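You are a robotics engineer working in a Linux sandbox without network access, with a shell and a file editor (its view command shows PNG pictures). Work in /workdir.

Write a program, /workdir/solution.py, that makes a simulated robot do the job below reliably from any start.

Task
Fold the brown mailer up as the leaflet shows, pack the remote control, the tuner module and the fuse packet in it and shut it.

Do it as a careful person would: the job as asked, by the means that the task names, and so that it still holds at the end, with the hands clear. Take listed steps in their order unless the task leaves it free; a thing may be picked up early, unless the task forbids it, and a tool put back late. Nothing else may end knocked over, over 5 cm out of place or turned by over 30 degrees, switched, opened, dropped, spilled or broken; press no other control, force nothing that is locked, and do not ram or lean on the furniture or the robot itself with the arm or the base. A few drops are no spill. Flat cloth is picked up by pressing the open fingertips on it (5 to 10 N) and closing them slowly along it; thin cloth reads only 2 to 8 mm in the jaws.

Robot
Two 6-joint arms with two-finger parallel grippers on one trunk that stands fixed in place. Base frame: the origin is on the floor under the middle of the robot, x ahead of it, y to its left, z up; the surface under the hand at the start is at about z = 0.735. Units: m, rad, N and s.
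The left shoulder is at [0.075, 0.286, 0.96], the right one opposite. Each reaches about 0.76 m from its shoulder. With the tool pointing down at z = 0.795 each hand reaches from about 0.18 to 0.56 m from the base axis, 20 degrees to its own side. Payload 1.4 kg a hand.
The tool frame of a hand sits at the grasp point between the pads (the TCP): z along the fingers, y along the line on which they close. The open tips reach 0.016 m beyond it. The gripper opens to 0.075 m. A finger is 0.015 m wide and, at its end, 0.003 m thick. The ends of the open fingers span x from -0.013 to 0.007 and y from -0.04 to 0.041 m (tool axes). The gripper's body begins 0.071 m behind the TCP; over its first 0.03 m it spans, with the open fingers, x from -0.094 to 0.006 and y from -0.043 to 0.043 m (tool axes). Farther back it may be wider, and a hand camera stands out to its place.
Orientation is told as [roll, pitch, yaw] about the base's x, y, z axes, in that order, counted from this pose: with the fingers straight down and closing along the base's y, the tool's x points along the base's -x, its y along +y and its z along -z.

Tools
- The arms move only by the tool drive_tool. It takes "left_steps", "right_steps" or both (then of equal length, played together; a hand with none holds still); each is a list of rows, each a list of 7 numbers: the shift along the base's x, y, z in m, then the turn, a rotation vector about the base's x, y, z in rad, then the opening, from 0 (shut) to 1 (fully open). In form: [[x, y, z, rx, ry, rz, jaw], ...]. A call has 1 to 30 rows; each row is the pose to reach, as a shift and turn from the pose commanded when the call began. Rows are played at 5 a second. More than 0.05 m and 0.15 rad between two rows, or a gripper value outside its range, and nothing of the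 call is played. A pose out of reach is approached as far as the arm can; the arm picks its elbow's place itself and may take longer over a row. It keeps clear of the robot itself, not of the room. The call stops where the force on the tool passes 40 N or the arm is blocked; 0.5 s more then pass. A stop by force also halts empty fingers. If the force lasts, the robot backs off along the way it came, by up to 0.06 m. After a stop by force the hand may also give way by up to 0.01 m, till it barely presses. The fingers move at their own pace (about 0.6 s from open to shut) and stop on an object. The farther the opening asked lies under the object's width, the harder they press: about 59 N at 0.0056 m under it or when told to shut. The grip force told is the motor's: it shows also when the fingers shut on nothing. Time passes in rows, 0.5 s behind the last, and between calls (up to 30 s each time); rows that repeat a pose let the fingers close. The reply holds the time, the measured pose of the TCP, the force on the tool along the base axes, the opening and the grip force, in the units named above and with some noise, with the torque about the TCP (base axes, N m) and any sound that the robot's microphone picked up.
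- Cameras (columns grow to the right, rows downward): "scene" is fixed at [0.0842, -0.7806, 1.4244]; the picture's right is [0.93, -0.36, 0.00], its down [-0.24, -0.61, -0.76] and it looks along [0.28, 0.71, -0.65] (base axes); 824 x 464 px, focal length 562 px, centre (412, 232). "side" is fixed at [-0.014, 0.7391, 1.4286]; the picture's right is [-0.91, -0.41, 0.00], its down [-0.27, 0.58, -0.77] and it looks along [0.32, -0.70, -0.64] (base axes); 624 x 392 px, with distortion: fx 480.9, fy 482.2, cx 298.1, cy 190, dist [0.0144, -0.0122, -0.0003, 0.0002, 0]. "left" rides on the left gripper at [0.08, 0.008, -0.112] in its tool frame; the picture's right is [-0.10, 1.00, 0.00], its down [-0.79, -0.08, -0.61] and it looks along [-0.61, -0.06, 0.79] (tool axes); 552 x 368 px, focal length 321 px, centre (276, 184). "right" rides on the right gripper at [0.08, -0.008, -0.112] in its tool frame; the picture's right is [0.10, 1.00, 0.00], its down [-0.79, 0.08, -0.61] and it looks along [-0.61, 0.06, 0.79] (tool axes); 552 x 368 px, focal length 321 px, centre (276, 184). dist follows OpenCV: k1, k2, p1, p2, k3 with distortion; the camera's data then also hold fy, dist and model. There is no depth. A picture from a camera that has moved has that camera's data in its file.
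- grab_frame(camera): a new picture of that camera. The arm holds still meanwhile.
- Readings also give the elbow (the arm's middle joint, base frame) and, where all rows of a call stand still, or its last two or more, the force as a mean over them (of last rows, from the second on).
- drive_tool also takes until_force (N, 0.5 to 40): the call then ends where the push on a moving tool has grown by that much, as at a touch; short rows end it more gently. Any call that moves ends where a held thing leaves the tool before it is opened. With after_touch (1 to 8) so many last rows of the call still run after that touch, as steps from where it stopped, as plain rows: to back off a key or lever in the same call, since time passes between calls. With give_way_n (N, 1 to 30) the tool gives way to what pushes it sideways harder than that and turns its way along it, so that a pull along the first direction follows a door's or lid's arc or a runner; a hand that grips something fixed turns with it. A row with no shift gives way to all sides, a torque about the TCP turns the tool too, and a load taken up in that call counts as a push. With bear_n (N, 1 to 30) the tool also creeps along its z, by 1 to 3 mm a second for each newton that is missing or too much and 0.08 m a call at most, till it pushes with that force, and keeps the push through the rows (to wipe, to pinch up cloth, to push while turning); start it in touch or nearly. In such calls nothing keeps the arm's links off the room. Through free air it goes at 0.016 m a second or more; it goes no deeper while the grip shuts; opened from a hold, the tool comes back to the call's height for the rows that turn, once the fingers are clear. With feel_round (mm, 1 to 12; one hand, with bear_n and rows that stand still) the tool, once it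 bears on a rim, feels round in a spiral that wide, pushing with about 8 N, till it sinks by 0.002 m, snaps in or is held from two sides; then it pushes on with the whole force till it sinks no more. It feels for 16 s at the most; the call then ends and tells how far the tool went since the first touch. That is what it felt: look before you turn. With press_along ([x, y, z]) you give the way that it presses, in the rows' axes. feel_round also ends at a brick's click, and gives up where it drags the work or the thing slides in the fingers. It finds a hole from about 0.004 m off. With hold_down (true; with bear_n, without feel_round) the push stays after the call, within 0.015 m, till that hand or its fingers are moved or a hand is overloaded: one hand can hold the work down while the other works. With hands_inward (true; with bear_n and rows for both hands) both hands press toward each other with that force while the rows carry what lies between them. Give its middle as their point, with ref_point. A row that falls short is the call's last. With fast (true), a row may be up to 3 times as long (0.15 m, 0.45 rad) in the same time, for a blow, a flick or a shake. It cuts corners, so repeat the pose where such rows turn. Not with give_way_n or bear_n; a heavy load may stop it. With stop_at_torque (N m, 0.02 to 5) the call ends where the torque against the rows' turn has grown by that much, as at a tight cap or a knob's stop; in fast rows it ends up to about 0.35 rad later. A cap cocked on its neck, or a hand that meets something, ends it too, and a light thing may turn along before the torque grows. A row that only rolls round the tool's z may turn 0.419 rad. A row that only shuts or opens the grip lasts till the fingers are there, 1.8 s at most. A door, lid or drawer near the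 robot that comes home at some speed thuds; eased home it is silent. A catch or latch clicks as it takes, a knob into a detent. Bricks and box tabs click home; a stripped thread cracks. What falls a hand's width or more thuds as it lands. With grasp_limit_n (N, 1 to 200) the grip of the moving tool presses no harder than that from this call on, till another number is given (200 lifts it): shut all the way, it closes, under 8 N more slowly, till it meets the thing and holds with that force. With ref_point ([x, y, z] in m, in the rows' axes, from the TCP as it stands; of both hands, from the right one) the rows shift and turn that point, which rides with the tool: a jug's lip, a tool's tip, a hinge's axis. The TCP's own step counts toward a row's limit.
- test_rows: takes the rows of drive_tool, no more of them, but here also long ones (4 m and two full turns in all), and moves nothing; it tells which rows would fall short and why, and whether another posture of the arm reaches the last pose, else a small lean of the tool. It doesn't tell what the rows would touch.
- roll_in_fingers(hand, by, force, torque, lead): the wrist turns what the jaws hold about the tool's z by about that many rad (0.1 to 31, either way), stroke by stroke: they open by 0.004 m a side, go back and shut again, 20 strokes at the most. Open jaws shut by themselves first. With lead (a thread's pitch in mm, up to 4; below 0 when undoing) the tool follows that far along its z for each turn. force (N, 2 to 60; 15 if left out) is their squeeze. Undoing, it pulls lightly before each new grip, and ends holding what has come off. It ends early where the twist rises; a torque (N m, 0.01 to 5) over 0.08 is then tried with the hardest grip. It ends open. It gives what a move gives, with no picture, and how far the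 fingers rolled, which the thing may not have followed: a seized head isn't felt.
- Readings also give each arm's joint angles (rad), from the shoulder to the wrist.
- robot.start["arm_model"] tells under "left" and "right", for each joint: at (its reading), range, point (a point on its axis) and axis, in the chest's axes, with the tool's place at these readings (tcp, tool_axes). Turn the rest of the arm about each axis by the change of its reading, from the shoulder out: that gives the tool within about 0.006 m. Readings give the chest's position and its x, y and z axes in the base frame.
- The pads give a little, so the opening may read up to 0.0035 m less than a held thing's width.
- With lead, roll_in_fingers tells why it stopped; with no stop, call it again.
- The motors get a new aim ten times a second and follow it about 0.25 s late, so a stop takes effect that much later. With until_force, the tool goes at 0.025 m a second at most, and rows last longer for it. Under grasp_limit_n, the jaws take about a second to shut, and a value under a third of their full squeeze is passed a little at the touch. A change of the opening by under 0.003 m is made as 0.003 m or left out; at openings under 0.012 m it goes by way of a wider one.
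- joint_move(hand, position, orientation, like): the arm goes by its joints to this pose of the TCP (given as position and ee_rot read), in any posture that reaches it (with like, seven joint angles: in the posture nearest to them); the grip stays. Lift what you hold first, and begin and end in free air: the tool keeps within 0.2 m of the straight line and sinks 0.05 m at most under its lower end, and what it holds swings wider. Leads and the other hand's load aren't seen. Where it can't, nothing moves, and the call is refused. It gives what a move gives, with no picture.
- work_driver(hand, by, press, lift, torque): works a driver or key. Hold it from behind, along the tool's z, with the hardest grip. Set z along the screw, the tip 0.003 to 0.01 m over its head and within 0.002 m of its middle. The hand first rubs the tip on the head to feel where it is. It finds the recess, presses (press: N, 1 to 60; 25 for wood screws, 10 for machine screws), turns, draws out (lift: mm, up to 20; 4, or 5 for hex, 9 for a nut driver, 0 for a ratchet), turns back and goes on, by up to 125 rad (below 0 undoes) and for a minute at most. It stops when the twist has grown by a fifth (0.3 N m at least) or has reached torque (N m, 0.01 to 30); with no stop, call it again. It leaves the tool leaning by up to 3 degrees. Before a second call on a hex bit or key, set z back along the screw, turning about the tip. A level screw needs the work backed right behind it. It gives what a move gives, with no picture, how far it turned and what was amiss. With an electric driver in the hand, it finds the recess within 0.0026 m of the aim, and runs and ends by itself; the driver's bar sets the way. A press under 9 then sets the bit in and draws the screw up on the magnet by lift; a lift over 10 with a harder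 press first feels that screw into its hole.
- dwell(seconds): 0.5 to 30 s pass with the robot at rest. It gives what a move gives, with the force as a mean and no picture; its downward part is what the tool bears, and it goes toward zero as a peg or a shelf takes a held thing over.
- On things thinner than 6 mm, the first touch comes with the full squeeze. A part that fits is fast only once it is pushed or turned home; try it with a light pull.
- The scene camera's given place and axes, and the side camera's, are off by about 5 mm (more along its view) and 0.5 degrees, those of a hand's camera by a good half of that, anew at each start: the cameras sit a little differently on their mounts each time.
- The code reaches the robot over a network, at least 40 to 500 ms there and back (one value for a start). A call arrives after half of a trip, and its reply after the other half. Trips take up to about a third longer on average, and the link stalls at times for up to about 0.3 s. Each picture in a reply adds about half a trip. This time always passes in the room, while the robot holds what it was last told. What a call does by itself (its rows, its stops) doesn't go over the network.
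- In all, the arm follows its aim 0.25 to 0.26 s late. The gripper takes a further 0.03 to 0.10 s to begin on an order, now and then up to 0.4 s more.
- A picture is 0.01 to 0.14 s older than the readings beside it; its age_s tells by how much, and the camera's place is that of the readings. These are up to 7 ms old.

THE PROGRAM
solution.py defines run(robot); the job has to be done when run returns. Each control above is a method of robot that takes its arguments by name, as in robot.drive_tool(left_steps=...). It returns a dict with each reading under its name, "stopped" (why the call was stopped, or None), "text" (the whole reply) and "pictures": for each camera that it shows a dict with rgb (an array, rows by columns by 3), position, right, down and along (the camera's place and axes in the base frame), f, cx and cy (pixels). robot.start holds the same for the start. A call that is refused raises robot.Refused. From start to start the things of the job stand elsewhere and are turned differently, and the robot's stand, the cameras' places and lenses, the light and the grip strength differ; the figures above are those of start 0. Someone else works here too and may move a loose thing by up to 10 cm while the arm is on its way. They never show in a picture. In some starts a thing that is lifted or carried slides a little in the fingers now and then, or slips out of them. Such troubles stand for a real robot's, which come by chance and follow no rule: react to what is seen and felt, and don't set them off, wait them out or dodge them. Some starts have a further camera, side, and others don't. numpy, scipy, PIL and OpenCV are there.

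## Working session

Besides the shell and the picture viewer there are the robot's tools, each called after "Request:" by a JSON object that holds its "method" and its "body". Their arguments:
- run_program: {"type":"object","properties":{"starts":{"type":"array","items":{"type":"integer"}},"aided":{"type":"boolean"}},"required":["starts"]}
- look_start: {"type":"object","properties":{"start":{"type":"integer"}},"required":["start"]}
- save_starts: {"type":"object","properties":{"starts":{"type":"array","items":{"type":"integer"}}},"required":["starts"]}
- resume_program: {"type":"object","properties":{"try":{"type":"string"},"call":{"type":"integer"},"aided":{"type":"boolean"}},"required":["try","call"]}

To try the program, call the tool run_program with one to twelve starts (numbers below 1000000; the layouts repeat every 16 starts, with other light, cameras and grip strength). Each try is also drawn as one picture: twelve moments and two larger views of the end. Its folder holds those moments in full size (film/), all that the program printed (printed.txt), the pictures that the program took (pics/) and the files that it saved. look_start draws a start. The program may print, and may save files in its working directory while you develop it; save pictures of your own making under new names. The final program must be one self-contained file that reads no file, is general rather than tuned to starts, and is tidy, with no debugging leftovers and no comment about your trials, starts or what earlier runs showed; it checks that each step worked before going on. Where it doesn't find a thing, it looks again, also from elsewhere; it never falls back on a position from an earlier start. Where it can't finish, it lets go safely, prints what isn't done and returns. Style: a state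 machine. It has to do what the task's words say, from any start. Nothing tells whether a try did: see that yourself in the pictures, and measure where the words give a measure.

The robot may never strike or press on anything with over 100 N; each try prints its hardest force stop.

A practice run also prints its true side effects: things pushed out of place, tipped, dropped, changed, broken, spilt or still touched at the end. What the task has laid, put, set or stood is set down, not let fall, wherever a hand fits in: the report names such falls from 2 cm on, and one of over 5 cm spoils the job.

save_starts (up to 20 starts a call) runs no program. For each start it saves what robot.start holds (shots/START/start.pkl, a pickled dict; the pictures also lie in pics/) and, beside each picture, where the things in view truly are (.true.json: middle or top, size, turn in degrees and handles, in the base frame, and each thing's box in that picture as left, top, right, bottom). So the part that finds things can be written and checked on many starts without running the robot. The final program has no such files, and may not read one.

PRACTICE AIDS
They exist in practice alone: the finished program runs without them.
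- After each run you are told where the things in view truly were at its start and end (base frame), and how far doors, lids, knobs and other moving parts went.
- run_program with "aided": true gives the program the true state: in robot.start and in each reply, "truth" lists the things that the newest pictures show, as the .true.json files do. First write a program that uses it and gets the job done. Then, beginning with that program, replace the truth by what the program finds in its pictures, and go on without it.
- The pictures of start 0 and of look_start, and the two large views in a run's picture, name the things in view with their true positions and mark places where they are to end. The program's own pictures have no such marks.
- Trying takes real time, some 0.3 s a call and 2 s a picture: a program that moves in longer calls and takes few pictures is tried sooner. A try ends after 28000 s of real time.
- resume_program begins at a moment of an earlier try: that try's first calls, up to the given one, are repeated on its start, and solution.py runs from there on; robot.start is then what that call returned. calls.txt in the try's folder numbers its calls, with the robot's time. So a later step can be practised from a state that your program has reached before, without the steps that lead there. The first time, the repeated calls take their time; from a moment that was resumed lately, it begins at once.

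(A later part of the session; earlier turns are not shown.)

Request:
{"method": "run_program", "body": {"starts": [400,401,402,403,404,405,406,407,408,409,410,411]}}

```text
start 400: the program ran to its end; ended at 699 s after 363 calls; force stops 0; side effects: none; picture: runs/048_start400/film.png
truly, at the start (base frame, m): brown mailer middle [0.317, -0.02, 0.747], turned -90.0 degrees; remote control middle [0.418, 0.393, 0.754], turned 67.0 degrees; brown mailer inside top [0.321, -0.02, 0.749], turned -90.0 degrees; tuner module middle [0.506, -0.393, 0.754], turned 96.0 degrees; fuse packet middle [0.272, -0.408, 0.754], turned -114.0 degrees; brown mailer left front ear middle [0.226, 0.1, 0.747], turned to -0.0 degrees (shut 90.0, open 0.0); brown mailer left outer wall middle [0.317, 0.114, 0.747], turned to 0.0 degrees (shut 90.0, open 0.0); brown mailer front wall middle [0.225, -0.02, 0.747], turned to 0.0 degrees (shut 90.0, open 0.0); brown mailer left wall top middle [0.317, 0.153, 0.747], turned to -0.0 degrees (shut 90.0, open 0.0); brown mailer left inner wall middle [0.317, 0.191, 0.747], turned to -0.0 degrees (shut 90.0, open 0.0); brown mailer left back ear middle [0.408, 0.1, 0.747], turned to 0.0 degrees (shut 90.0, open 0.0); brown mailer right inner wall middle [0.317, -0.231, 0.747], turned to -0.0 degrees (shut 90.0, open 0.0); brown mailer right wall top middle [0.317, -0.193, 0.747], turned to -0.0 degrees (shut 90.0, open 0.0); black work board middle [0.397, -0.02, 0.74], turned -90.0 degrees; brown mailer back wall middle [0.409, -0.02, 0.747], turned to -0.0 degrees (shut 90.0, open 0.0); brown mailer right outer wall middle [0.317, -0.154, 0.747], turned to 0.0 degrees (shut 90.0, open 0.0)
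truly, at the end (base frame, m): brown mailer middle [0.406, 0.004, 0.747], turned -88.0 degrees; brown mailer right wall top middle [0.408, -0.091, 0.819], turned to 89.9 degrees (shut 90.0, open 0.0); brown mailer left wall top middle [0.403, 0.099, 0.819], turned to 88.6 degrees (shut 90.0, open 0.0); brown mailer right outer wall middle [0.409, -0.094, 0.783], turned to 89.6 degrees (shut 90.0, open 0.0); brown mailer left outer wall middle [0.403, 0.103, 0.783], turned to 89.6 degrees (shut 90.0, open 0.0); brown mailer right inner wall middle [0.408, -0.087, 0.784], turned to 89.5 degrees (shut 90.0, open 0.0); brown mailer right lid wing middle [0.41, -0.081, 0.79], turned to 93.9 degrees (shut 90.0, open 0.0); brown mailer left inner wall middle [0.403, 0.096, 0.784], turned to 90.8 degrees (shut 90.0, open 0.0); brown mailer lid middle [0.406, 0.004, 0.816], turned to 91.3 degrees (shut 90.0, open 0.0); brown mailer front wall middle [0.349, 0.003, 0.783], turned to 89.3 degrees (shut 90.0, open 0.0); brown mailer tuck flap middle [0.352, 0.003, 0.782], turned to 88.3 degrees (shut 90.0, open 0.0); black work board middle [0.397, -0.02, 0.74], turned -90.0 degrees; brown mailer back wall middle [0.462, 0.006, 0.783], turned to 91.0 degrees (shut 90.0, open 0.0)
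truly, parts that move: brown mailer left front ear turns from 90 (shut) to 0 (open) degrees: -0 at the start, -1.4 to 172 on the way, 89.5 at the end; brown mailer left outer wall turns from 90 (shut) to 0 (open) degrees: 0 at the start, -0.1 to 90.4 on the way, 89.6 at the end; brown mailer front wall turns from 90 (shut) to 0 (open) degrees: 0 at the start, 0 to 135.2 on the way, 89.3 at the end; brown mailer left wall top turns from 90 (shut) to 0 (open) degrees: -0 at the start, -0.1 to 89.5 on the way, 88.6 at the end; brown mailer left inner wall turns from 90 (shut) to 0 (open) degrees: -0 at the start, -0 to 123.5 on the way, 90.8 at the end; brown mailer left back ear turns from 90 (shut) to 0 (open) degrees: 0 at the start, 0 to 172 on the way, 89.5 at the end; brown mailer right inner wall turns from 90 (shut) to 0 (open) degrees: -0 at the start, -0 to 123.9 on the way, 89.5 at the end; brown mailer right wall top turns from 90 (shut) to 0 (open) degrees: -0 at the start, -0 to 91.7 on the way, 89.9 at the end

start 401: the program ran to its end; ended at 750 s after 353 calls; force stops 0; side effects: none; picture: runs/048_start401/film.png
truly, at the start (base frame, m): brown mailer middle [0.409, -0.105, 0.747], turned -90.0 degrees; remote control middle [0.395, 0.272, 0.754], turned 8.0 degrees; brown mailer inside top [0.413, -0.105, 0.749], turned -90.0 degrees; tuner module middle [0.574, -0.333, 0.754], turned -23.0 degrees; fuse packet middle [0.409, -0.456, 0.754], turned 109.0 degrees; brown mailer right front ear middle [0.318, -0.224, 0.747], turned to -0.0 degrees (shut 90.0, open 0.0); brown mailer left front ear middle [0.319, 0.016, 0.747], turned to -0.0 degrees (shut 90.0, open 0.0); brown mailer right outer wall middle [0.408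, -0.239, 0.747], turned to 0.0 degrees (shut 90.0, open 0.0); brown mailer right wall top middle [0.408, -0.278, 0.747], turned to -0.0 degrees (shut 90.0, open 0.0); brown mailer right inner wall middle [0.408, -0.316, 0.747], turned to -0.0 degrees (shut 90.0, open 0.0); brown mailer front wall middle [0.317, -0.104, 0.747], turned to 0.0 degrees (shut 90.0, open 0.0); brown mailer left outer wall middle [0.409, 0.029, 0.747], turned to 0.0 degrees (shut 90.0, open 0.0); brown mailer left wall top middle [0.409, 0.068, 0.747], turned to -0.0 degrees (shut 90.0, open 0.0); brown mailer left inner wall middle [0.41, 0.106, 0.747], turned to -0.0 degrees (shut 90.0, open 0.0); brown mailer right back ear middle [0.499, -0.225, 0.747], turned to 0.0 degrees (shut 90.0, open 0.0); black work board middle [0.489, -0.105, 0.74], turned -90.0 degrees
truly, at the end (base frame, m): brown mailer middle [0.39, -0.03, 0.747], turned -90.0 degrees; brown mailer right wall top middle [0.389, -0.125, 0.819], turned to 89.7 degrees (shut 90.0, open 0.0); brown mailer left wall top middle [0.39, 0.065, 0.819], turned to 88.9 degrees (shut 90.0, open 0.0); brown mailer right outer wall middle [0.389, -0.128, 0.783], turned to 89.6 degrees (shut 90.0, open 0.0); brown mailer left outer wall middle [0.39, 0.069, 0.783], turned to 89.6 degrees (shut 90.0, open 0.0); brown mailer right lid wing middle [0.391, -0.116, 0.79], turned to 92.1 degrees (shut 90.0, open 0.0); brown mailer right inner wall middle [0.389, -0.121, 0.784], turned to 89.8 degrees (shut 90.0, open 0.0); brown mailer left inner wall middle [0.39, 0.062, 0.784], turned to 90.5 degrees (shut 90.0, open 0.0); brown mailer left lid wing middle [0.392, 0.056, 0.79], turned to 92.3 degrees (shut 90.0, open 0.0); brown mailer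 lid middle [0.39, -0.03, 0.816], turned to 91.3 degrees (shut 90.0, open 0.0); brown mailer front wall middle [0.333, -0.029, 0.783], turned to 89.3 degrees (shut 90.0, open 0.0); black work board middle [0.489, -0.105, 0.74], turned -90.0 degrees; brown mailer back wall middle [0.445, -0.03, 0.783], turned to 91.1 degrees (shut 90.0, open 0.0)
truly, parts that move: brown mailer right front ear turns from 90 (shut) to 0 (open) degrees: -0 at the start, -1.9 to 172 on the way, 89.5 at the end; brown mailer left front ear turns from 90 (shut) to 0 (open) degrees: -0 at the start, -1.9 to 172 on the way, 89.5 at the end; brown mailer right outer wall turns from 90 (shut) to 0 (open) degrees: 0 at the start, 0 to 90.3 on the way, 89.6 at the end; brown mailer right wall top turns from 90 (shut) to 0 (open) degrees: -0 at the start, -0 to 91.5 on the way, 89.7 at the end; brown mailer right inner wall turns from 90 (shut) to 0 (open) degrees: -0 at the start, -0 to 123 on the way, 89.8 at the end; brown mailer front wall turns from 90 (shut) to 0 (open) degrees: 0 at the start, 0 to 135.5 on the way, 89.3 at the end; brown mailer left outer wall turns from 90 (shut) to 0 (open) degrees: 0 at the start, -0.1 to 90.4 on the way, 89.6 at the end; brown mailer left wall top turns from 90 (shut) to 0 (open) degrees: -0 at the start, -0.1 to 90.2 on the way, 88.9 at the end

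start 402: the program ran to its end; ended at 665 s after 373 calls; force stops 0; side effects: none; picture: runs/048_start402/film.png
truly, at the start (base frame, m): brown mailer middle [0.41, -0.087, 0.747], turned -89.0 degrees; remote control middle [0.469, 0.34, 0.754], turned -163.0 degrees; brown mailer inside top [0.414, -0.087, 0.749], turned -89.0 degrees; tuner module middle [0.599, -0.318, 0.754], turned 122.0 degrees; fuse packet middle [0.389, -0.507, 0.754], turned 56.0 degrees; brown mailer right front ear middle [0.321, -0.208, 0.747], turned to -0.0 degrees (shut 90.0, open 0.0); brown mailer left front ear middle [0.318, 0.032, 0.747], turned to -0.0 degrees (shut 90.0, open 0.0); brown mailer right wall top middle [0.412, -0.26, 0.747], turned to -0.0 degrees (shut 90.0, open 0.0); brown mailer right inner wall middle [0.413, -0.298, 0.747], turned to -0.0 degrees (shut 90.0, open 0.0); brown mailer right outer wall middle [0.412, -0.221, 0.747], turned to 0.0 degrees (shut 90.0, open 0.0); brown mailer front wall middle [0.318, -0.088, 0.747], turned to 0.0 degrees (shut 90.0, open 0.0); brown mailer left outer wall middle [0.409, 0.047, 0.747], turned to 0.0 degrees (shut 90.0, open 0.0); brown mailer left wall top middle [0.408, 0.086, 0.747], turned to -0.0 degrees (shut 90.0, open 0.0); brown mailer left inner wall middle [0.408, 0.124, 0.747], turned to -0.0 degrees (shut 90.0, open 0.0); brown mailer right back ear middle [0.502, -0.206, 0.747], turned to 0.0 degrees (shut 90.0, open 0.0); brown mailer left back ear middle [0.499, 0.034, 0.747], turned to 0.0 degrees (shut 90.0, open 0.0)
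truly, at the end (base frame, m): brown mailer middle [0.386, -0.017, 0.747], turned -91.0 degrees; brown mailer right wall top middle [0.384, -0.113, 0.819], turned to 89.8 degrees (shut 90.0, open 0.0); brown mailer left wall top middle [0.387, 0.078, 0.819], turned to 87.3 degrees (shut 90.0, open 0.0); brown mailer right outer wall middle [0.384, -0.116, 0.783], turned to 89.6 degrees (shut 90.0, open 0.0); brown mailer left outer wall middle [0.387, 0.081, 0.783], turned to 89.6 degrees (shut 90.0, open 0.0); brown mailer right inner wall middle [0.384, -0.109, 0.784], turned to 89.6 degrees (shut 90.0, open 0.0); brown mailer left inner wall middle [0.387, 0.074, 0.784], turned to 92.1 degrees (shut 90.0, open 0.0); brown mailer right lid wing middle [0.386, -0.103, 0.79], turned to 94.1 degrees (shut 90.0, open 0.0); brown mailer left lid wing middle [0.389, 0.068, 0.79], turned to 93.0 degrees (shut 90.0, open 0.0); brown mailer lid middle [0.386, -0.017, 0.816], turned to 91.3 degrees (shut 90.0, open 0.0); brown mailer front wall middle [0.329, -0.016, 0.783], turned to 89.3 degrees (shut 90.0, open 0.0); brown mailer back wall middle [0.441, -0.019, 0.783], turned to 91.1 degrees (shut 90.0, open 0.0); black work board middle [0.49, -0.086, 0.74], turned -89.0 degrees
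truly, parts that move: brown mailer right front ear turns from 90 (shut) to 0 (open) degrees: -0 at the start, -1.2 to 172 on the way, 89.5 at the end; brown mailer left front ear turns from 90 (shut) to 0 (open) degrees: -0 at the start, -1.2 to 172 on the way, 89.5 at the end; brown mailer right wall top turns from 90 (shut) to 0 (open) degrees: -0 at the start, -0 to 91.7 on the way, 89.8 at the end; brown mailer right inner wall turns from 90 (shut) to 0 (open) degrees: -0 at the start, -0 to 123.8 on the way, 89.6 at the end; brown mailer right outer wall turns from 90 (shut) to 0 (open) degrees: 0 at the start, 0 to 90.4 on the way, 89.6 at the end; brown mailer front wall turns from 90 (shut) to 0 (open) degrees: 0 at the start, 0 to 134.8 on the way, 89.3 at the end; brown mailer left outer wall turns from 90 (shut) to 0 (open) degrees: 0 at the start, -0.1 to 90.4 on the way, 89.6 at the end; brown mailer left wall top turns from 90 (shut) to 0 (open) degrees: -0 at the start, -0 to 89.3 on the way, 87.3 at the end
packing the three things: the tuner module is not squarely in the jaws

start 403: the program ran to its end; ended at 627 s after 352 calls; force stops 0; side effects: none; picture: runs/048_start403/film.png
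truly, at the start (base frame, m): brown mailer middle [0.362, 0.1, 0.747], turned -90.0 degrees; remote control middle [0.403, 0.491, 0.754], turned 94.0 degrees; brown mailer inside top [0.366, 0.1, 0.749], turned -90.0 degrees; tuner module middle [0.561, -0.256, 0.754], turned 95.0 degrees; fuse packet middle [0.282, -0.236, 0.754], turned 47.0 degrees; brown mailer right inner wall middle [0.362, -0.111, 0.747], turned to -0.0 degrees (shut 90.0, open 0.0); brown mailer right wall top middle [0.362, -0.073, 0.747], turned to -0.0 degrees (shut 90.0, open 0.0); brown mailer right outer wall middle [0.362, -0.034, 0.747], turned to 0.0 degrees (shut 90.0, open 0.0); brown mailer right front ear middle [0.271, -0.02, 0.747], turned to -0.0 degrees (shut 90.0, open 0.0); brown mailer front wall middle [0.27, 0.1, 0.747], turned to 0.0 degrees (shut 90.0, open 0.0); brown mailer left front ear middle [0.271, 0.22, 0.747], turned to -0.0 degrees (shut 90.0, open 0.0); brown mailer left outer wall middle [0.362, 0.234, 0.747], turned to 0.0 degrees (shut 90.0, open 0.0); brown mailer right back ear middle [0.453, -0.02, 0.747], turned to 0.0 degrees (shut 90.0, open 0.0); brown mailer left wall top middle [0.362, 0.273, 0.747], turned to -0.0 degrees (shut 90.0, open 0.0); black work board middle [0.442, 0.1, 0.74], turned -90.0 degrees; brown mailer back wall middle [0.454, 0.1, 0.747], turned to -0.0 degrees (shut 90.0, open 0.0)
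truly, at the end (base frame, m): brown mailer middle [0.398, 0.029, 0.747], turned -90.0 degrees; brown mailer left wall top middle [0.397, 0.124, 0.819], turned to 89.3 degrees (shut 90.0, open 0.0); brown mailer right wall top middle [0.398, -0.066, 0.819], turned to 89.1 degrees (shut 90.0, open 0.0); brown mailer left outer wall middle [0.397, 0.127, 0.783], turned to 89.6 degrees (shut 90.0, open 0.0); brown mailer right outer wall middle [0.398, -0.07, 0.783], turned to 89.6 degrees (shut 90.0, open 0.0); brown mailer left inner wall middle [0.397, 0.12, 0.784], turned to 90.1 degrees (shut 90.0, open 0.0); brown mailer left lid wing middle [0.399, 0.115, 0.79], turned to 92.9 degrees (shut 90.0, open 0.0); brown mailer right inner wall middle [0.398, -0.063, 0.784], turned to 90.4 degrees (shut 90.0, open 0.0); brown mailer lid middle [0.398, 0.029, 0.816], turned to 91.4 degrees (shut 90.0, open 0.0); black work board middle [0.442, 0.1, 0.74], turned -90.0 degrees; brown mailer front wall middle [0.341, 0.029, 0.783], turned to 89.3 degrees (shut 90.0, open 0.0); brown mailer back wall middle [0.453, 0.029, 0.783], turned to 91.1 degrees (shut 90.0, open 0.0)
truly, parts that move: brown mailer right inner wall turns from 90 (shut) to 0 (open) degrees: -0 at the start, -0 to 123.9 on the way, 90.4 at the end; brown mailer right wall top turns from 90 (shut) to 0 (open) degrees: -0 at the start, -0 to 89.9 on the way, 89.1 at the end; brown mailer right outer wall turns from 90 (shut) to 0 (open) degrees: 0 at the start, 0 to 90.4 on the way, 89.6 at the end; brown mailer right front ear turns from 90 (shut) to 0 (open) degrees: -0 at the start, -5.4 to 172 on the way, 89.5 at the end; brown mailer front wall turns from 90 (shut) to 0 (open) degrees: 0 at the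 start, 0 to 137.7 on the way, 89.3 at the end; brown mailer left front ear turns from 90 (shut) to 0 (open) degrees: -0 at the start, -5.4 to 172 on the way, 89.5 at the end; brown mailer left outer wall turns from 90 (shut) to 0 (open) degrees: 0 at the start, 0 to 90.4 on the way, 89.6 at the end; brown mailer right back ear turns from 90 (shut) to 0 (open) degrees: 0 at the start, 0 to 172 on the way, 89.5 at the end

start 404: the program ran to its end; ended at 628 s after 334 calls; force stops 0; side effects: none; picture: runs/048_start404/film.png
truly, at the start (base frame, m): brown mailer middle [0.317, -0.02, 0.747], turned -90.0 degrees; remote control middle [0.407, 0.367, 0.754], turned -4.0 degrees; brown mailer inside top [0.321, -0.02, 0.749], turned -90.0 degrees; tuner module middle [0.477, -0.262, 0.754], turned 171.0 degrees; fuse packet middle [0.402, -0.429, 0.754], turned 85.0 degrees; brown mailer left outer wall middle [0.317, 0.114, 0.747], turned to 0.0 degrees (shut 90.0, open 0.0); brown mailer left wall top middle [0.317, 0.153, 0.747], turned to -0.0 degrees (shut 90.0, open 0.0); brown mailer right outer wall middle [0.317, -0.154, 0.747], turned to 0.0 degrees (shut 90.0, open 0.0); brown mailer left back ear middle [0.408, 0.1, 0.747], turned to 0.0 degrees (shut 90.0, open 0.0); brown mailer left inner wall middle [0.317, 0.191, 0.747], turned to -0.0 degrees (shut 90.0, open 0.0); brown mailer right wall top middle [0.317, -0.193, 0.747], turned to -0.0 degrees (shut 90.0, open 0.0); brown mailer left front ear middle [0.226, 0.1, 0.747], turned to -0.0 degrees (shut 90.0, open 0.0); brown mailer right inner wall middle [0.317, -0.231, 0.747], turned to -0.0 degrees (shut 90.0, open 0.0); brown mailer right back ear middle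 [0.408, -0.14, 0.747], turned to 0.0 degrees (shut 90.0, open 0.0); brown mailer back wall middle [0.409, -0.02, 0.747], turned to -0.0 degrees (shut 90.0, open 0.0); brown mailer front wall middle [0.225, -0.02, 0.747], turned to 0.0 degrees (shut 90.0, open 0.0)
truly, at the end (base frame, m): brown mailer middle [0.41, -0.004, 0.747], turned -90.0 degrees; brown mailer right wall top middle [0.41, -0.099, 0.818], turned to 90.3 degrees (shut 90.0, open 0.0); brown mailer left wall top middle [0.41, 0.092, 0.819], turned to 89.0 degrees (shut 90.0, open 0.0); brown mailer right outer wall middle [0.41, -0.102, 0.783], turned to 89.6 degrees (shut 90.0, open 0.0); brown mailer right inner wall middle [0.41, -0.095, 0.784], turned to 89.1 degrees (shut 90.0, open 0.0); brown mailer right lid wing middle [0.411, -0.089, 0.79], turned to 94.0 degrees (shut 90.0, open 0.0); brown mailer left outer wall middle [0.41, 0.095, 0.783], turned to 89.6 degrees (shut 90.0, open 0.0); brown mailer left inner wall middle [0.41, 0.088, 0.784], turned to 90.4 degrees (shut 90.0, open 0.0); brown mailer lid middle [0.41, -0.004, 0.816], turned to 91.3 degrees (shut 90.0, open 0.0); brown mailer front wall middle [0.353, -0.003, 0.783], turned to 89.3 degrees (shut 90.0, open 0.0); brown mailer tuck flap middle [0.356, -0.003, 0.782], turned to 88.3 degrees (shut 90.0, open 0.0); black work board middle [0.397, -0.02, 0.74], turned -90.0 degrees; brown mailer back wall middle [0.466, -0.004, 0.783], turned to 91.1 degrees (shut 90.0, open 0.0)
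truly, parts that move: brown mailer left outer wall turns from 90 (shut) to 0 (open) degrees: 0 at the start, 0 to 90.4 on the way, 89.6 at the end; brown mailer left wall top turns from 90 (shut) to 0 (open) degrees: -0 at the start, -0 to 89.9 on the way, 89 at the end; brown mailer right outer wall turns from 90 (shut) to 0 (open) degrees: 0 at the start, 0 to 90.4 on the way, 89.6 at the end; brown mailer left back ear turns from 90 (shut) to 0 (open) degrees: 0 at the start, 0 to 172 on the way, 89.5 at the end; brown mailer left inner wall turns from 90 (shut) to 0 (open) degrees: -0 at the start, -0 to 123.8 on the way, 90.4 at the end; brown mailer right wall top turns from 90 (shut) to 0 (open) degrees: -0 at the start, -0 to 91.9 on the way, 90.3 at the end; brown mailer left front ear turns from 90 (shut) to 0 (open) degrees: -0 at the start, -1.6 to 171.3 on the way, 89.5 at the end; brown mailer right inner wall turns from 90 (shut) to 0 (open) degrees: -0 at the start, -0 to 125 on the way, 89.1 at the end

start 405: the program ran to its end; ended at 707 s after 323 calls; force stops 0; side effects: none; picture: runs/048_start405/film.png
truly, at the start (base frame, m): brown mailer middle [0.417, -0.02, 0.747], turned -90.0 degrees; remote control middle [0.424, 0.367, 0.754], turned -68.0 degrees; brown mailer inside top [0.421, -0.02, 0.749], turned -90.0 degrees; tuner module middle [0.599, -0.338, 0.754], turned 10.0 degrees; fuse packet middle [0.553, -0.439, 0.754], turned 62.0 degrees; brown mailer left front ear middle [0.326, 0.1, 0.747], turned to -0.0 degrees (shut 90.0, open 0.0); brown mailer right front ear middle [0.326, -0.14, 0.747], turned to -0.0 degrees (shut 90.0, open 0.0); brown mailer right wall top middle [0.417, -0.193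, 0.747], turned to -0.0 degrees (shut 90.0, open 0.0); brown mailer right inner wall middle [0.417, -0.231, 0.747], turned to -0.0 degrees (shut 90.0, open 0.0); brown mailer right outer wall middle [0.417, -0.154, 0.747], turned to 0.0 degrees (shut 90.0, open 0.0); brown mailer left outer wall middle [0.417, 0.114, 0.747], turned to 0.0 degrees (shut 90.0, open 0.0); brown mailer front wall middle [0.325, -0.02, 0.747], turned to 0.0 degrees (shut 90.0, open 0.0); brown mailer left wall top middle [0.417, 0.153, 0.747], turned to -0.0 degrees (shut 90.0, open 0.0); brown mailer left inner wall middle [0.417, 0.191, 0.747], turned to -0.0 degrees (shut 90.0, open 0.0); brown mailer right back ear middle [0.508, -0.14, 0.747], turned to 0.0 degrees (shut 90.0, open 0.0); brown mailer left back ear middle [0.508, 0.1, 0.747], turned to 0.0 degrees (shut 90.0, open 0.0)
truly, at the end (base frame, m): brown mailer middle [0.4, 0.004, 0.747], turned -89.0 degrees; brown mailer right wall top middle [0.402, -0.091, 0.819], turned to 89.8 degrees (shut 90.0, open 0.0); brown mailer left wall top middle [0.397, 0.099, 0.819], turned to 88.3 degrees (shut 90.0, open 0.0); brown mailer right outer wall middle [0.402, -0.094, 0.783], turned to 89.6 degrees (shut 90.0, open 0.0); brown mailer right inner wall middle [0.402, -0.087, 0.784], turned to 89.6 degrees (shut 90.0, open 0.0); brown mailer left outer wall middle [0.397, 0.103, 0.783], turned to 89.6 degrees (shut 90.0, open 0.0); brown mailer right lid wing middle [0.403, -0.081, 0.79], turned to 94.4 degrees (shut 90.0, open 0.0); brown mailer left lid wing middle [0.399, 0.091, 0.79], turned to 91.1 degrees (shut 90.0, open 0.0); brown mailer left inner wall middle [0.397, 0.095, 0.784], turned to 91.1 degrees (shut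 90.0, open 0.0); brown mailer lid middle [0.4, 0.004, 0.816], turned to 91.3 degrees (shut 90.0, open 0.0); brown mailer front wall middle [0.343, 0.003, 0.783], turned to 89.3 degrees (shut 90.0, open 0.0); brown mailer back wall middle [0.455, 0.005, 0.783], turned to 91.1 degrees (shut 90.0, open 0.0); black work board middle [0.497, -0.02, 0.74], turned -90.0 degrees
truly, parts that move: brown mailer left front ear turns from 90 (shut) to 0 (open) degrees: -0 at the start, -1.4 to 172 on the way, 89.5 at the end; brown mailer right front ear turns from 90 (shut) to 0 (open) degrees: -0 at the start, -1.4 to 172 on the way, 89.5 at the end; brown mailer right wall top turns from 90 (shut) to 0 (open) degrees: -0 at the start, -0 to 91.7 on the way, 89.8 at the end; brown mailer right inner wall turns from 90 (shut) to 0 (open) degrees: -0 at the start, -0 to 125.1 on the way, 89.6 at the end; brown mailer right outer wall turns from 90 (shut) to 0 (open) degrees: 0 at the start, 0 to 90.5 on the way, 89.6 at the end; brown mailer left outer wall turns from 90 (shut) to 0 (open) degrees: 0 at the start, 0 to 90.3 on the way, 89.6 at the end; brown mailer front wall turns from 90 (shut) to 0 (open) degrees: 0 at the start, 0 to 135.2 on the way, 89.3 at the end; brown mailer left wall top turns from 90 (shut) to 0 (open) degrees: -0 at the start, -0.1 to 90.1 on the way, 88.3 at the end

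start 406: the program ran to its end; ended at 610 s after 330 calls; force stops 0; side effects: none; picture: runs/048_start406/film.png
truly, at the start (base frame, m): brown mailer middle [0.31, -0.045, 0.747], turned -91.0 degrees; remote control middle [0.323, 0.356, 0.754], turned -44.0 degrees; brown mailer inside top [0.314, -0.045, 0.749], turned -91.0 degrees; tuner module middle [0.469, -0.282, 0.754], turned -169.0 degrees; fuse packet middle [0.266, -0.371, 0.754], turned -103.0 degrees; brown mailer right wall top middle [0.307, -0.218, 0.747], turned to -0.0 degrees (shut 90.0, open 0.0); brown mailer left outer wall middle [0.312, 0.089, 0.747], turned to 0.0 degrees (shut 90.0, open 0.0); brown mailer left front ear middle [0.221, 0.077, 0.747], turned to -0.0 degrees (shut 90.0, open 0.0); brown mailer right inner wall middle [0.307, -0.256, 0.747], turned to -0.0 degrees (shut 90.0, open 0.0); brown mailer right outer wall middle [0.308, -0.179, 0.747], turned to 0.0 degrees (shut 90.0, open 0.0); brown mailer left wall top middle [0.313, 0.128, 0.747], turned to -0.0 degrees (shut 90.0, open 0.0); brown mailer right back ear middle [0.399, -0.167, 0.747], turned to 0.0 degrees (shut 90.0, open 0.0); brown mailer left inner wall middle [0.313, 0.166, 0.747], turned to -0.0 degrees (shut 90.0, open 0.0); brown mailer front wall middle [0.218, -0.044, 0.747], turned to 0.0 degrees (shut 90.0, open 0.0); brown mailer left back ear middle [0.402, 0.074, 0.747], turned to 0.0 degrees (shut 90.0, open 0.0); brown mailer right front ear middle [0.217, -0.164, 0.747], turned to -0.0 degrees (shut 90.0, open 0.0)
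truly, at the end (base frame, m): brown mailer middle [0.412, -0.004, 0.747], turned -93.0 degrees; brown mailer right wall top middle [0.407, -0.099, 0.819], turned to 90.2 degrees (shut 90.0, open 0.0); brown mailer left wall top middle [0.417, 0.091, 0.819], turned to 89.4 degrees (shut 90.0, open 0.0); brown mailer right outer wall middle [0.407, -0.102, 0.783], turned to 89.6 degrees (shut 90.0, open 0.0); brown mailer left outer wall middle [0.417, 0.095, 0.783], turned to 89.6 degrees (shut 90.0, open 0.0); brown mailer right inner wall middle [0.407, -0.095, 0.784], turned to 89.2 degrees (shut 90.0, open 0.0); brown mailer left inner wall middle [0.417, 0.087, 0.784], turned to 90.0 degrees (shut 90.0, open 0.0); brown mailer lid middle [0.412, -0.004, 0.816], turned to 91.3 degrees (shut 90.0, open 0.0); black work board middle [0.39, -0.046, 0.74], turned -91.0 degrees; brown mailer front wall middle [0.355, -0.001, 0.783], turned to 89.3 degrees (shut 90.0, open 0.0); brown mailer back wall middle [0.468, -0.007, 0.783], turned to 91.1 degrees (shut 90.0, open 0.0)
truly, parts that move: brown mailer right wall top turns from 90 (shut) to 0 (open) degrees: -0 at the start, -0 to 91.8 on the way, 90.2 at the end; brown mailer left outer wall turns from 90 (shut) to 0 (open) degrees: 0 at the start, 0 to 90.4 on the way, 89.6 at the end; brown mailer left front ear turns from 90 (shut) to 0 (open) degrees: -0 at the start, -1 to 169.2 on the way, 89.5 at the end; brown mailer right inner wall turns from 90 (shut) to 0 (open) degrees: -0 at the start, -0 to 124.3 on the way, 89.2 at the end; brown mailer right outer wall turns from 90 (shut) to 0 (open) degrees: 0 at the start, -0.3 to 90.4 on the way, 89.6 at the end; brown mailer left wall top turns from 90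 (shut) to 0 (open) degrees: -0 at the start, -0.1 to 90.2 on the way, 89.4 at the end; brown mailer right back ear turns from 90 (shut) to 0 (open) degrees: 0 at the start, 0 to 172 on the way, 89.5 at the end; brown mailer left inner wall turns from 90 (shut) to 0 (open) degrees: -0 at the start, -0 to 124.5 on the way, 90 at the end

start 407: the program ran to its end; ended at 698 s after 327 calls; force stops 0; side effects: none; picture: runs/048_start407/film.png
truly, at the start (base frame, m): brown mailer middle [0.412, -0.028, 0.747], turned -90.0 degrees; remote control middle [0.399, 0.334, 0.754], turned 65.0 degrees; brown mailer inside top [0.416, -0.027, 0.749], turned -90.0 degrees; tuner module middle [0.544, -0.389, 0.754], turned 32.0 degrees; fuse packet middle [0.38, -0.353, 0.754], turned -96.0 degrees; brown mailer left front ear middle [0.321, 0.093, 0.747], turned to -0.0 degrees (shut 90.0, open 0.0); brown mailer left outer wall middle [0.412, 0.106, 0.747], turned to 0.0 degrees (shut 90.0, open 0.0); brown mailer left wall top middle [0.412, 0.145, 0.747], turned to -0.0 degrees (shut 90.0, open 0.0); brown mailer left inner wall middle [0.412, 0.184, 0.747], turned to -0.0 degrees (shut 90.0, open 0.0); brown mailer front wall middle [0.32, -0.028, 0.747], turned to 0.0 degrees (shut 90.0, open 0.0); brown mailer right front ear middle [0.322, -0.148, 0.747], turned to -0.0 degrees (shut 90.0, open 0.0); brown mailer right inner wall middle [0.412, -0.239, 0.747], turned to -0.0 degrees (shut 90.0, open 0.0); brown mailer right wall top middle [0.412, -0.2, 0.747], turned to -0.0 degrees (shut 90.0, open 0.0); brown mailer right outer wall middle [0.412, -0.162, 0.747], turned to 0.0 degrees (shut 90.0, open 0.0); brown mailer left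 back ear middle [0.503, 0.093, 0.747], turned to 0.0 degrees (shut 90.0, open 0.0); black work board middle [0.492, -0.027, 0.74], turned -90.0 degrees
truly, at the end (base frame, m): brown mailer middle [0.396, 0.007, 0.747], turned -88.0 degrees; brown mailer right wall top middle [0.399, -0.088, 0.819], turned to 89.6 degrees (shut 90.0, open 0.0); brown mailer left wall top middle [0.394, 0.102, 0.819], turned to 88.7 degrees (shut 90.0, open 0.0); brown mailer right outer wall middle [0.399, -0.092, 0.783], turned to 89.6 degrees (shut 90.0, open 0.0); brown mailer left outer wall middle [0.393, 0.105, 0.783], turned to 89.6 degrees (shut 90.0, open 0.0); brown mailer right inner wall middle [0.399, -0.084, 0.784], turned to 89.8 degrees (shut 90.0, open 0.0); brown mailer right lid wing middle [0.401, -0.078, 0.79], turned to 94.1 degrees (shut 90.0, open 0.0); brown mailer left inner wall middle [0.394, 0.098, 0.784], turned to 90.7 degrees (shut 90.0, open 0.0); brown mailer left lid wing middle [0.396, 0.092, 0.79], turned to 94.2 degrees (shut 90.0, open 0.0); brown mailer lid middle [0.397, 0.007, 0.816], turned to 91.3 degrees (shut 90.0, open 0.0); brown mailer front wall middle [0.34, 0.005, 0.783], turned to 89.3 degrees (shut 90.0, open 0.0); brown mailer back wall middle [0.452, 0.009, 0.783], turned to 91.1 degrees (shut 90.0, open 0.0); black work board middle [0.492, -0.027, 0.74], turned -90.0 degrees
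truly, parts that move: brown mailer left front ear turns from 90 (shut) to 0 (open) degrees: -0 at the start, -1.2 to 171.8 on the way, 89.5 at the end; brown mailer left outer wall turns from 90 (shut) to 0 (open) degrees: 0 at the start, 0 to 90.4 on the way, 89.6 at the end; brown mailer left wall top turns from 90 (shut) to 0 (open) degrees: -0 at the start, -0 to 90.5 on the way, 88.7 at the end; brown mailer left inner wall turns from 90 (shut) to 0 (open) degrees: -0 at the start, -0 to 123.6 on the way, 90.7 at the end; brown mailer front wall turns from 90 (shut) to 0 (open) degrees: 0 at the start, 0 to 135 on the way, 89.3 at the end; brown mailer right front ear turns from 90 (shut) to 0 (open) degrees: -0 at the start, -1.2 to 172 on the way, 89.5 at the end; brown mailer right inner wall turns from 90 (shut) to 0 (open) degrees: -0 at the start, -0 to 123.5 on the way, 89.8 at the end; brown mailer right wall top turns from 90 (shut) to 0 (open) degrees: -0 at the start, -0 to 91.4 on the way, 89.6 at the end

start 408: the program ran to its end; ended at 649 s after 326 calls; force stops 0; side effects: none; picture: runs/048_start408/film.png
truly, at the start (base frame, m): brown mailer middle [0.36, 0.005, 0.747], turned -90.0 degrees; remote control middle [0.419, 0.387, 0.754], turned -159.0 degrees; brown mailer inside top [0.364, 0.005, 0.749], turned -90.0 degrees; tuner module middle [0.575, -0.282, 0.754], turned 179.0 degrees; fuse packet middle [0.358, -0.346, 0.754], turned -142.0 degrees; brown mailer right inner wall middle [0.362, -0.206, 0.747], turned to -0.0 degrees (shut 90.0, open 0.0); brown mailer right wall top middle [0.362, -0.168, 0.747], turned to -0.0 degrees (shut 90.0, open 0.0); brown mailer left front ear middle [0.269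, 0.124, 0.747], turned to -0.0 degrees (shut 90.0, open 0.0); brown mailer left outer wall middle [0.359, 0.139, 0.747], turned to 0.0 degrees (shut 90.0, open 0.0); brown mailer left wall top middle [0.359, 0.178, 0.747], turned to -0.0 degrees (shut 90.0, open 0.0); brown mailer right outer wall middle [0.361, -0.129, 0.747], turned to 0.0 degrees (shut 90.0, open 0.0); brown mailer left inner wall middle [0.359, 0.216, 0.747], turned to -0.0 degrees (shut 90.0, open 0.0); brown mailer right front ear middle [0.271, -0.116, 0.747], turned to -0.0 degrees (shut 90.0, open 0.0); brown mailer right back ear middle [0.452, -0.115, 0.747], turned to 0.0 degrees (shut 90.0, open 0.0); brown mailer front wall middle [0.269, 0.004, 0.747], turned to 0.0 degrees (shut 90.0, open 0.0); brown mailer left back ear middle [0.45, 0.126, 0.747], turned to 0.0 degrees (shut 90.0, open 0.0)
truly, at the end (base frame, m): brown mailer middle [0.392, 0.004, 0.747], turned -91.0 degrees; brown mailer left wall top middle [0.393, 0.099, 0.819], turned to 89.8 degrees (shut 90.0, open 0.0); brown mailer right wall top middle [0.391, -0.091, 0.819], turned to 88.7 degrees (shut 90.0, open 0.0); brown mailer left outer wall middle [0.393, 0.102, 0.783], turned to 89.6 degrees (shut 90.0, open 0.0); brown mailer right outer wall middle [0.391, -0.095, 0.783], turned to 89.6 degrees (shut 90.0, open 0.0); brown mailer left lid wing middle [0.395, 0.09, 0.79], turned to 92.0 degrees (shut 90.0, open 0.0); brown mailer left inner wall middle [0.393, 0.095, 0.784], turned to 89.6 degrees (shut 90.0, open 0.0); brown mailer right inner wall middle [0.391, -0.088, 0.784], turned to 90.7 degrees (shut 90.0, open 0.0); brown mailer right lid wing middle [0.393, -0.082, 0.79], turned to 93.4 degrees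 (shut 90.0, open 0.0); brown mailer lid middle [0.392, 0.004, 0.816], turned to 91.3 degrees (shut 90.0, open 0.0); brown mailer front wall middle [0.335, 0.004, 0.783], turned to 89.3 degrees (shut 90.0, open 0.0); brown mailer back wall middle [0.448, 0.003, 0.783], turned to 91.1 degrees (shut 90.0, open 0.0); black work board middle [0.441, 0.005, 0.74], turned -90.0 degrees
truly, parts that move: brown mailer right inner wall turns from 90 (shut) to 0 (open) degrees: -0 at the start, -0 to 123.9 on the way, 90.7 at the end; brown mailer right wall top turns from 90 (shut) to 0 (open) degrees: -0 at the start, -0 to 90.2 on the way, 88.7 at the end; brown mailer left front ear turns from 90 (shut) to 0 (open) degrees: -0 at the start, -3 to 171.7 on the way, 89.5 at the end; brown mailer left outer wall turns from 90 (shut) to 0 (open) degrees: 0 at the start, 0 to 90.4 on the way, 89.6 at the end; brown mailer left wall top turns from 90 (shut) to 0 (open) degrees: -0 at the start, -0 to 91.3 on the way, 89.8 at the end; brown mailer right outer wall turns from 90 (shut) to 0 (open) degrees: 0 at the start, -0.1 to 90.4 on the way, 89.6 at the end; brown mailer left inner wall turns from 90 (shut) to 0 (open) degrees: -0 at the start, -0 to 123.5 on the way, 89.6 at the end; brown mailer right front ear turns from 90 (shut) to 0 (open) degrees: -0 at the start, -3 to 172 on the way, 89.5 at the end

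start 409: the program ran to its end; ended at 725 s after 364 calls; force stops 1, the hardest at 40 N; side effects: none; picture: runs/048_start409/film.png
truly, at the start (base frame, m): brown mailer middle [0.417, -0.02, 0.747], turned -90.0 degrees; remote control middle [0.446, 0.368, 0.754], turned -163.0 degrees; brown mailer inside top [0.421, -0.02, 0.749], turned -90.0 degrees; tuner module middle [0.62, -0.247, 0.754], turned -112.0 degrees; fuse packet middle [0.543, -0.434, 0.754], turned 12.0 degrees; brown mailer left front ear middle [0.326, 0.1, 0.747], turned to -0.0 degrees (shut 90.0, open 0.0); brown mailer front wall middle [0.325, -0.02, 0.747], turned to 0.0 degrees (shut 90.0, open 0.0); brown mailer left outer wall middle [0.417, 0.114, 0.747], turned to 0.0 degrees (shut 90.0, open 0.0); brown mailer left wall top middle [0.417, 0.153, 0.747], turned to -0.0 degrees (shut 90.0, open 0.0); brown mailer right front ear middle [0.326, -0.14, 0.747], turned to -0.0 degrees (shut 90.0, open 0.0); brown mailer left inner wall middle [0.417, 0.191, 0.747], turned to -0.0 degrees (shut 90.0, open 0.0); brown mailer right outer wall middle [0.417, -0.154, 0.747], turned to 0.0 degrees (shut 90.0, open 0.0); brown mailer right wall top middle [0.417, -0.193, 0.747], turned to -0.0 degrees (shut 90.0, open 0.0); brown mailer right inner wall middle [0.417, -0.231, 0.747], turned to -0.0 degrees (shut 90.0, open 0.0); brown mailer left back ear middle [0.508, 0.1, 0.747], turned to 0.0 degrees (shut 90.0, open 0.0); black work board middle [0.497, -0.02, 0.74], turned -90.0 degrees
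truly, at the end (base frame, m): brown mailer middle [0.385, 0.006, 0.747], turned -87.0 degrees; brown mailer right wall top middle [0.391, -0.089, 0.819], turned to 89.6 degrees (shut 90.0, open 0.0); brown mailer left wall top middle [0.38, 0.101, 0.819], turned to 88.6 degrees (shut 90.0, open 0.0); brown mailer right outer wall middle [0.391, -0.092, 0.783], turned to 89.6 degrees (shut 90.0, open 0.0); brown mailer left outer wall middle [0.379, 0.105, 0.783], turned to 89.6 degrees (shut 90.0, open 0.0); brown mailer right lid wing middle [0.392, -0.079, 0.79], turned to 92.9 degrees (shut 90.0, open 0.0); brown mailer right inner wall middle [0.39, -0.085, 0.784], turned to 89.8 degrees (shut 90.0, open 0.0); brown mailer left lid wing middle [0.382, 0.092, 0.79], turned to 91.7 degrees (shut 90.0, open 0.0); brown mailer left inner wall middle [0.38, 0.098, 0.784], turned to 90.8 degrees (shut 90.0, open 0.0); brown mailer lid middle [0.385, 0.006, 0.816], turned to 91.2 degrees (shut 90.0, open 0.0); brown mailer front wall middle [0.328, 0.003, 0.783], turned to 89.3 degrees (shut 90.0, open 0.0); brown mailer tuck flap middle [0.331, 0.003, 0.782], turned to 88.4 degrees (shut 90.0, open 0.0); brown mailer back wall middle [0.441, 0.01, 0.783], turned to 91.1 degrees (shut 90.0, open 0.0); black work board middle [0.497, -0.02, 0.74], turned -90.0 degrees
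truly, parts that move: brown mailer left front ear turns from 90 (shut) to 0 (open) degrees: -0 at the start, -1.1 to 172 on the way, 89.5 at the end; brown mailer front wall turns from 90 (shut) to 0 (open) degrees: 0 at the start, 0 to 134.5 on the way, 89.3 at the end; brown mailer left outer wall turns from 90 (shut) to 0 (open) degrees: 0 at the start, 0 to 90.4 on the way, 89.6 at the end; brown mailer left wall top turns from 90 (shut) to 0 (open) degrees: -0 at the start, -0.1 to 90.7 on the way, 88.6 at the end; brown mailer right front ear turns from 90 (shut) to 0 (open) degrees: -0 at the start, -1.1 to 172 on the way, 89.5 at the end; brown mailer left inner wall turns from 90 (shut) to 0 (open) degrees: -0 at the start, -0 to 124.3 on the way, 90.8 at the end; brown mailer right outer wall turns from 90 (shut) to 0 (open) degrees: 0 at the start, 0 to 90.4 on the way, 89.6 at the end; brown mailer right wall top turns from 90 (shut) to 0 (open) degrees: -0 at the start, -0 to 91.1 on the way, 89.6 at the end
packing the three things: the tuner module is not squarely in the jaws

start 410: the program ran to its end; ended at 616 s after 336 calls; force stops 0; side effects: none; picture: runs/048_start410/film.png
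truly, at the start (base frame, m): brown mailer middle [0.461, -0.034, 0.747], turned -90.0 degrees; remote control middle [0.477, 0.343, 0.754], turned 27.0 degrees; brown mailer inside top [0.465, -0.034, 0.749], turned -90.0 degrees; tuner module middle [0.625, -0.382, 0.754], turned 97.0 degrees; fuse packet middle [0.419, -0.42, 0.754], turned -88.0 degrees; brown mailer left front ear middle [0.37, 0.086, 0.747], turned to -0.0 degrees (shut 90.0, open 0.0); brown mailer left outer wall middle [0.461, 0.1, 0.747], turned to 0.0 degrees (shut 90.0, open 0.0); brown mailer front wall middle [0.369, -0.034, 0.747], turned to 0.0 degrees (shut 90.0, open 0.0); brown mailer left wall top middle [0.461, 0.139, 0.747], turned to -0.0 degrees (shut 90.0, open 0.0); brown mailer left inner wall middle [0.461, 0.177, 0.747], turned to -0.0 degrees (shut 90.0, open 0.0); brown mailer right front ear middle [0.37, -0.154, 0.747], turned to -0.0 degrees (shut 90.0, open 0.0); brown mailer left back ear middle [0.551, 0.086, 0.747], turned to 0.0 degrees (shut 90.0, open 0.0); brown mailer right outer wall middle [0.461, -0.168, 0.747], turned to 0.0 degrees (shut 90.0, open 0.0); brown mailer right wall top middle [0.461, -0.207, 0.747], turned to -0.0 degrees (shut 90.0, open 0.0); brown mailer right inner wall middle [0.461, -0.245, 0.747], turned to -0.0 degrees (shut 90.0, open 0.0); black work board middle [0.541, -0.034, 0.74], turned -90.0 degrees
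truly, at the end (base frame, m): brown mailer middle [0.402, -0.003, 0.747], turned -90.0 degrees; brown mailer right wall top middle [0.401, -0.098, 0.819], turned to 89.8 degrees (shut 90.0, open 0.0); brown mailer left wall top middle [0.402, 0.092, 0.819], turned to 88.4 degrees (shut 90.0, open 0.0); brown mailer right outer wall middle [0.401, -0.101, 0.783], turned to 89.6 degrees (shut 90.0, open 0.0); brown mailer left outer wall middle [0.402, 0.096, 0.783], turned to 89.6 degrees (shut 90.0, open 0.0); brown mailer right inner wall middle [0.401, -0.094, 0.784], turned to 89.7 degrees (shut 90.0, open 0.0); brown mailer left inner wall middle [0.402, 0.089, 0.784], turned to 91.0 degrees (shut 90.0, open 0.0); brown mailer left lid wing middle [0.404, 0.083, 0.79], turned to 93.3 degrees (shut 90.0, open 0.0); brown mailer lid middle [0.402, -0.003, 0.816], turned to 91.3 degrees (shut 90.0, open 0.0); brown mailer front wall middle [0.345, -0.002, 0.783], turned to 89.3 degrees (shut 90.0, open 0.0); brown mailer back wall middle [0.457, -0.003, 0.783], turned to 91.1 degrees (shut 90.0, open 0.0); black work board middle [0.541, -0.034, 0.74], turned -90.0 degrees
truly, parts that move: brown mailer left front ear turns from 90 (shut) to 0 (open) degrees: -0 at the start, -1.4 to 171.6 on the way, 89.5 at the end; brown mailer left outer wall turns from 90 (shut) to 0 (open) degrees: 0 at the start, 0 to 90.4 on the way, 89.6 at the end; brown mailer front wall turns from 90 (shut) to 0 (open) degrees: 0 at the start, 0 to 135.2 on the way, 89.3 at the end; brown mailer left wall top turns from 90 (shut) to 0 (open) degrees: -0 at the start, -0 to 90.5 on the way, 88.4 at the end; brown mailer left inner wall turns from 90 (shut) to 0 (open) degrees: -0 at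 the start, -0 to 123.8 on the way, 91 at the end; brown mailer right front ear turns from 90 (shut) to 0 (open) degrees: -0 at the start, -1.4 to 172 on the way, 89.5 at the end; brown mailer left back ear turns from 90 (shut) to 0 (open) degrees: 0 at the start, 0 to 172 on the way, 89.5 at the end; brown mailer right outer wall turns from 90 (shut) to 0 (open) degrees: 0 at the start, 0 to 90.3 on the way, 89.6 at the end

start 411: the program ran to its end; ended at 532 s after 318 calls; force stops 1, the hardest at 40 N; side effects: none; picture: runs/048_start411/film.png
truly, at the start (base frame, m): brown mailer middle [0.361, -0.005, 0.747], turned -89.0 degrees; remote control middle [0.348, 0.371, 0.754], turned 121.0 degrees; brown mailer inside top [0.365, -0.004, 0.749], turned -89.0 degrees; tuner module middle [0.524, -0.369, 0.754], turned 142.0 degrees; fuse packet middle [0.392, -0.407, 0.754], turned 145.0 degrees; brown mailer left outer wall middle [0.359, 0.129, 0.747], turned to 0.0 degrees (shut 90.0, open 0.0); brown mailer left front ear middle [0.269, 0.115, 0.747], turned to -0.0 degrees (shut 90.0, open 0.0); brown mailer left wall top middle [0.359, 0.168, 0.747], turned to -0.0 degrees (shut 90.0, open 0.0); brown mailer left inner wall middle [0.359, 0.207, 0.747], turned to -0.0 degrees (shut 90.0, open 0.0); brown mailer front wall middle [0.269, -0.005, 0.747], turned to 0.0 degrees (shut 90.0, open 0.0); brown mailer left back ear middle [0.45, 0.116, 0.747], turned to 0.0 degrees (shut 90.0, open 0.0); brown mailer right front ear middle [0.271, -0.125, 0.747], turned to -0.0 degrees (shut 90.0, open 0.0); brown mailer right wall top middle [0.362, -0.177, 0.747], turned to -0.0 degrees (shut 90.0, open 0.0); brown mailer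 right inner wall middle [0.363, -0.216, 0.747], turned to -0.0 degrees (shut 90.0, open 0.0); black work board middle [0.441, -0.004, 0.74], turned -89.0 degrees; brown mailer back wall middle [0.453, -0.004, 0.747], turned to -0.0 degrees (shut 90.0, open 0.0)
truly, at the end (base frame, m): brown mailer middle [0.399, 0.002, 0.747], turned -88.0 degrees; brown mailer left wall top middle [0.396, 0.097, 0.819], turned to 89.1 degrees (shut 90.0, open 0.0); brown mailer right wall top middle [0.402, -0.093, 0.819], turned to 90.3 degrees (shut 90.0, open 0.0); brown mailer left outer wall middle [0.396, 0.1, 0.783], turned to 89.6 degrees (shut 90.0, open 0.0); brown mailer right outer wall middle [0.402, -0.097, 0.783], turned to 89.6 degrees (shut 90.0, open 0.0); brown mailer left inner wall middle [0.396, 0.093, 0.784], turned to 90.4 degrees (shut 90.0, open 0.0); brown mailer left lid wing middle [0.398, 0.087, 0.79], turned to 93.3 degrees (shut 90.0, open 0.0); brown mailer right lid wing middle [0.403, -0.084, 0.79], turned to 91.8 degrees (shut 90.0, open 0.0); brown mailer right inner wall middle [0.401, -0.089, 0.784], turned to 89.1 degrees (shut 90.0, open 0.0); brown mailer lid middle [0.399, 0.002, 0.816], turned to 91.3 degrees (shut 90.0, open 0.0); brown mailer front wall middle [0.342, 0.0, 0.783], turned to 89.3 degrees (shut 90.0, open 0.0); brown mailer back wall middle [0.455, 0.004, 0.783], turned to 91.1 degrees (shut 90.0, open 0.0); black work board middle [0.441, -0.004, 0.74], turned -89.0 degrees
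truly, parts that move: brown mailer left outer wall turns from 90 (shut) to 0 (open) degrees: 0 at the start, -0.2 to 90.3 on the way, 89.6 at the end; brown mailer left front ear turns from 90 (shut) to 0 (open) degrees: -0 at the start, -1.4 to 172 on the way, 89.5 at the end; brown mailer left wall top turns from 90 (shut) to 0 (open) degrees: -0 at the start, -0 to 89.8 on the way, 89.1 at the end; brown mailer left inner wall turns from 90 (shut) to 0 (open) degrees: -0 at the start, -0 to 122.4 on the way, 90.4 at the end; brown mailer front wall turns from 90 (shut) to 0 (open) degrees: 0 at the start, 0 to 135.2 on the way, 89.3 at the end; brown mailer left back ear turns from 90 (shut) to 0 (open) degrees: 0 at the start, 0 to 172 on the way, 89.5 at the end; brown mailer right front ear turns from 90 (shut) to 0 (open) degrees: -0 at the start, -1.4 to 172 on the way, 89.5 at the end; brown mailer right wall top turns from 90 (shut) to 0 (open) degrees: -0 at the start, -0 to 91 on the way, 90.3 at the end
```

```bash
cd /workdir; ls runs/048_start402/pics | grep png | tail -70 | tr '\n' ' '; echo; cat dev/pp.py | cut -c1-200; tail -100 runs/048_start402/calls.txt | awk '{printf "%s:%s%s ", $1,$2,substr($4,1,1)}'
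```

```text
270_scene.png 271_side.png 272_left.png 273_right.png 274_scene.png 275_side.png 279_right.png 291_left.png 292_right.png 293_scene.png 294_side.png 295_left.png 296_right.png 297_scene.png 298_side.png 302_right.png 306_left.png 307_scene.png 308_side.png 313_left.png 314_right.png 315_scene.png 316_side.png 317_left.png 318_right.png 319_scene.png 320_side.png 321_left.png 322_right.png 323_scene.png 324_side.png 328_right.png 332_left.png 333_scene.png 334_side.png 339_left.png 340_right.png 341_scene.png 342_side.png 343_left.png 344_right.png 345_scene.png 346_side.png 352_left.png 353_right.png 354_scene.png 355_side.png 363_left.png 364_right.png 365_scene.png 366_side.png 374_left.png 375_right.png 376_scene.png 377_side.png 383_left.png 384_right.png 385_scene.png 386_side.png 388_left.png 389_scene.png 390_side.png 394_left.png 395_right.png 396_scene.png 397_side.png 398_left.png 399_right.png 400_scene.png 401_side.png 
"""pp.py RUNsSTART n ...: the program's pictures nearest before these picture numbers, one row each -> ../v.png"""
import sys,glob,cv2,numpy as np
d='../runs/'+sys.argv[1].replace('s','_start')+'/pics/';rows=[]
for n in sys.argv[2:]:
    row=[]
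    for cam in('scene','left','right'):
        f=max((f for f in glob.glob(d+'*_'+cam+'.png') if int(f[len(d):].split('_')[0])<=int(n)));im=cv2.imread(f)
        im=cv2.resize(im[60:360,190:640] if cam=='scene' else im,(420,280),interpolation=cv2.INTER_AREA);im=np.clip(im*(215/np.percentile(im,97)),0,255).astype(np.uint8);cv2.putText(im,f[len(d):],(4,1
    rows.append(np.hstack(row))
cv2.imwrite('../v.png',np.vstack(rows))
274:494.8g 275:496.7d 276:500.0d 277:506.2d 278:506.3g 279:506.4g 280:506.6g 281:509.9d 282:512.3d 283:516.5d 284:519.2d 285:519.3g 286:519.4g 287:519.6g 288:519.7g 289:520.2g 290:520.3g 291:520.5g 292:520.6g 293:520.8g 294:520.9g 295:521.0g 296:521.2g 297:523.7d 298:525.0d 299:529.7d 300:529.8g 301:531.6d 302:535.1d 303:539.9d 304:540.0g 305:540.1g 306:540.2g 307:543.6d 308:545.8d 309:549.0d 310:551.6d 311:551.6g 312:551.8g 313:551.9g 314:552.0g 315:552.6g 316:552.7g 317:552.8g 318:553.0g 319:557.3d 320:563.7d 321:570.1d 322:571.9d 323:574.9d 324:575.0g 325:575.1g 326:575.2g 327:575.4g 328:581.0d 329:582.2d 330:588.8d 331:590.2d 332:592.6d 333:595.2d 334:598.0d 335:598.1g 336:598.2g 337:598.3g 338:598.5g 339:603.7d 340:604.9d 341:611.5d 342:612.9d 343:615.3d 344:617.9d 345:620.5d 346:620.6g 347:620.7g 348:620.8g 349:621.0g 350:626.8d 351:630.8d 352:633.8d 353:637.2d 354:640.4d 355:640.5g 356:640.6g 357:640.8g 358:640.9g 359:647.6d 360:647.7g 361:647.8g 362:648.0g 363:652.2d 364:658.6d 365:661.6d 366:661.7g 367:661.8g 368:661.9g 369:662.1g 370:664.4g 371:664.5g 372:664.7g 373:664.8g 
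```

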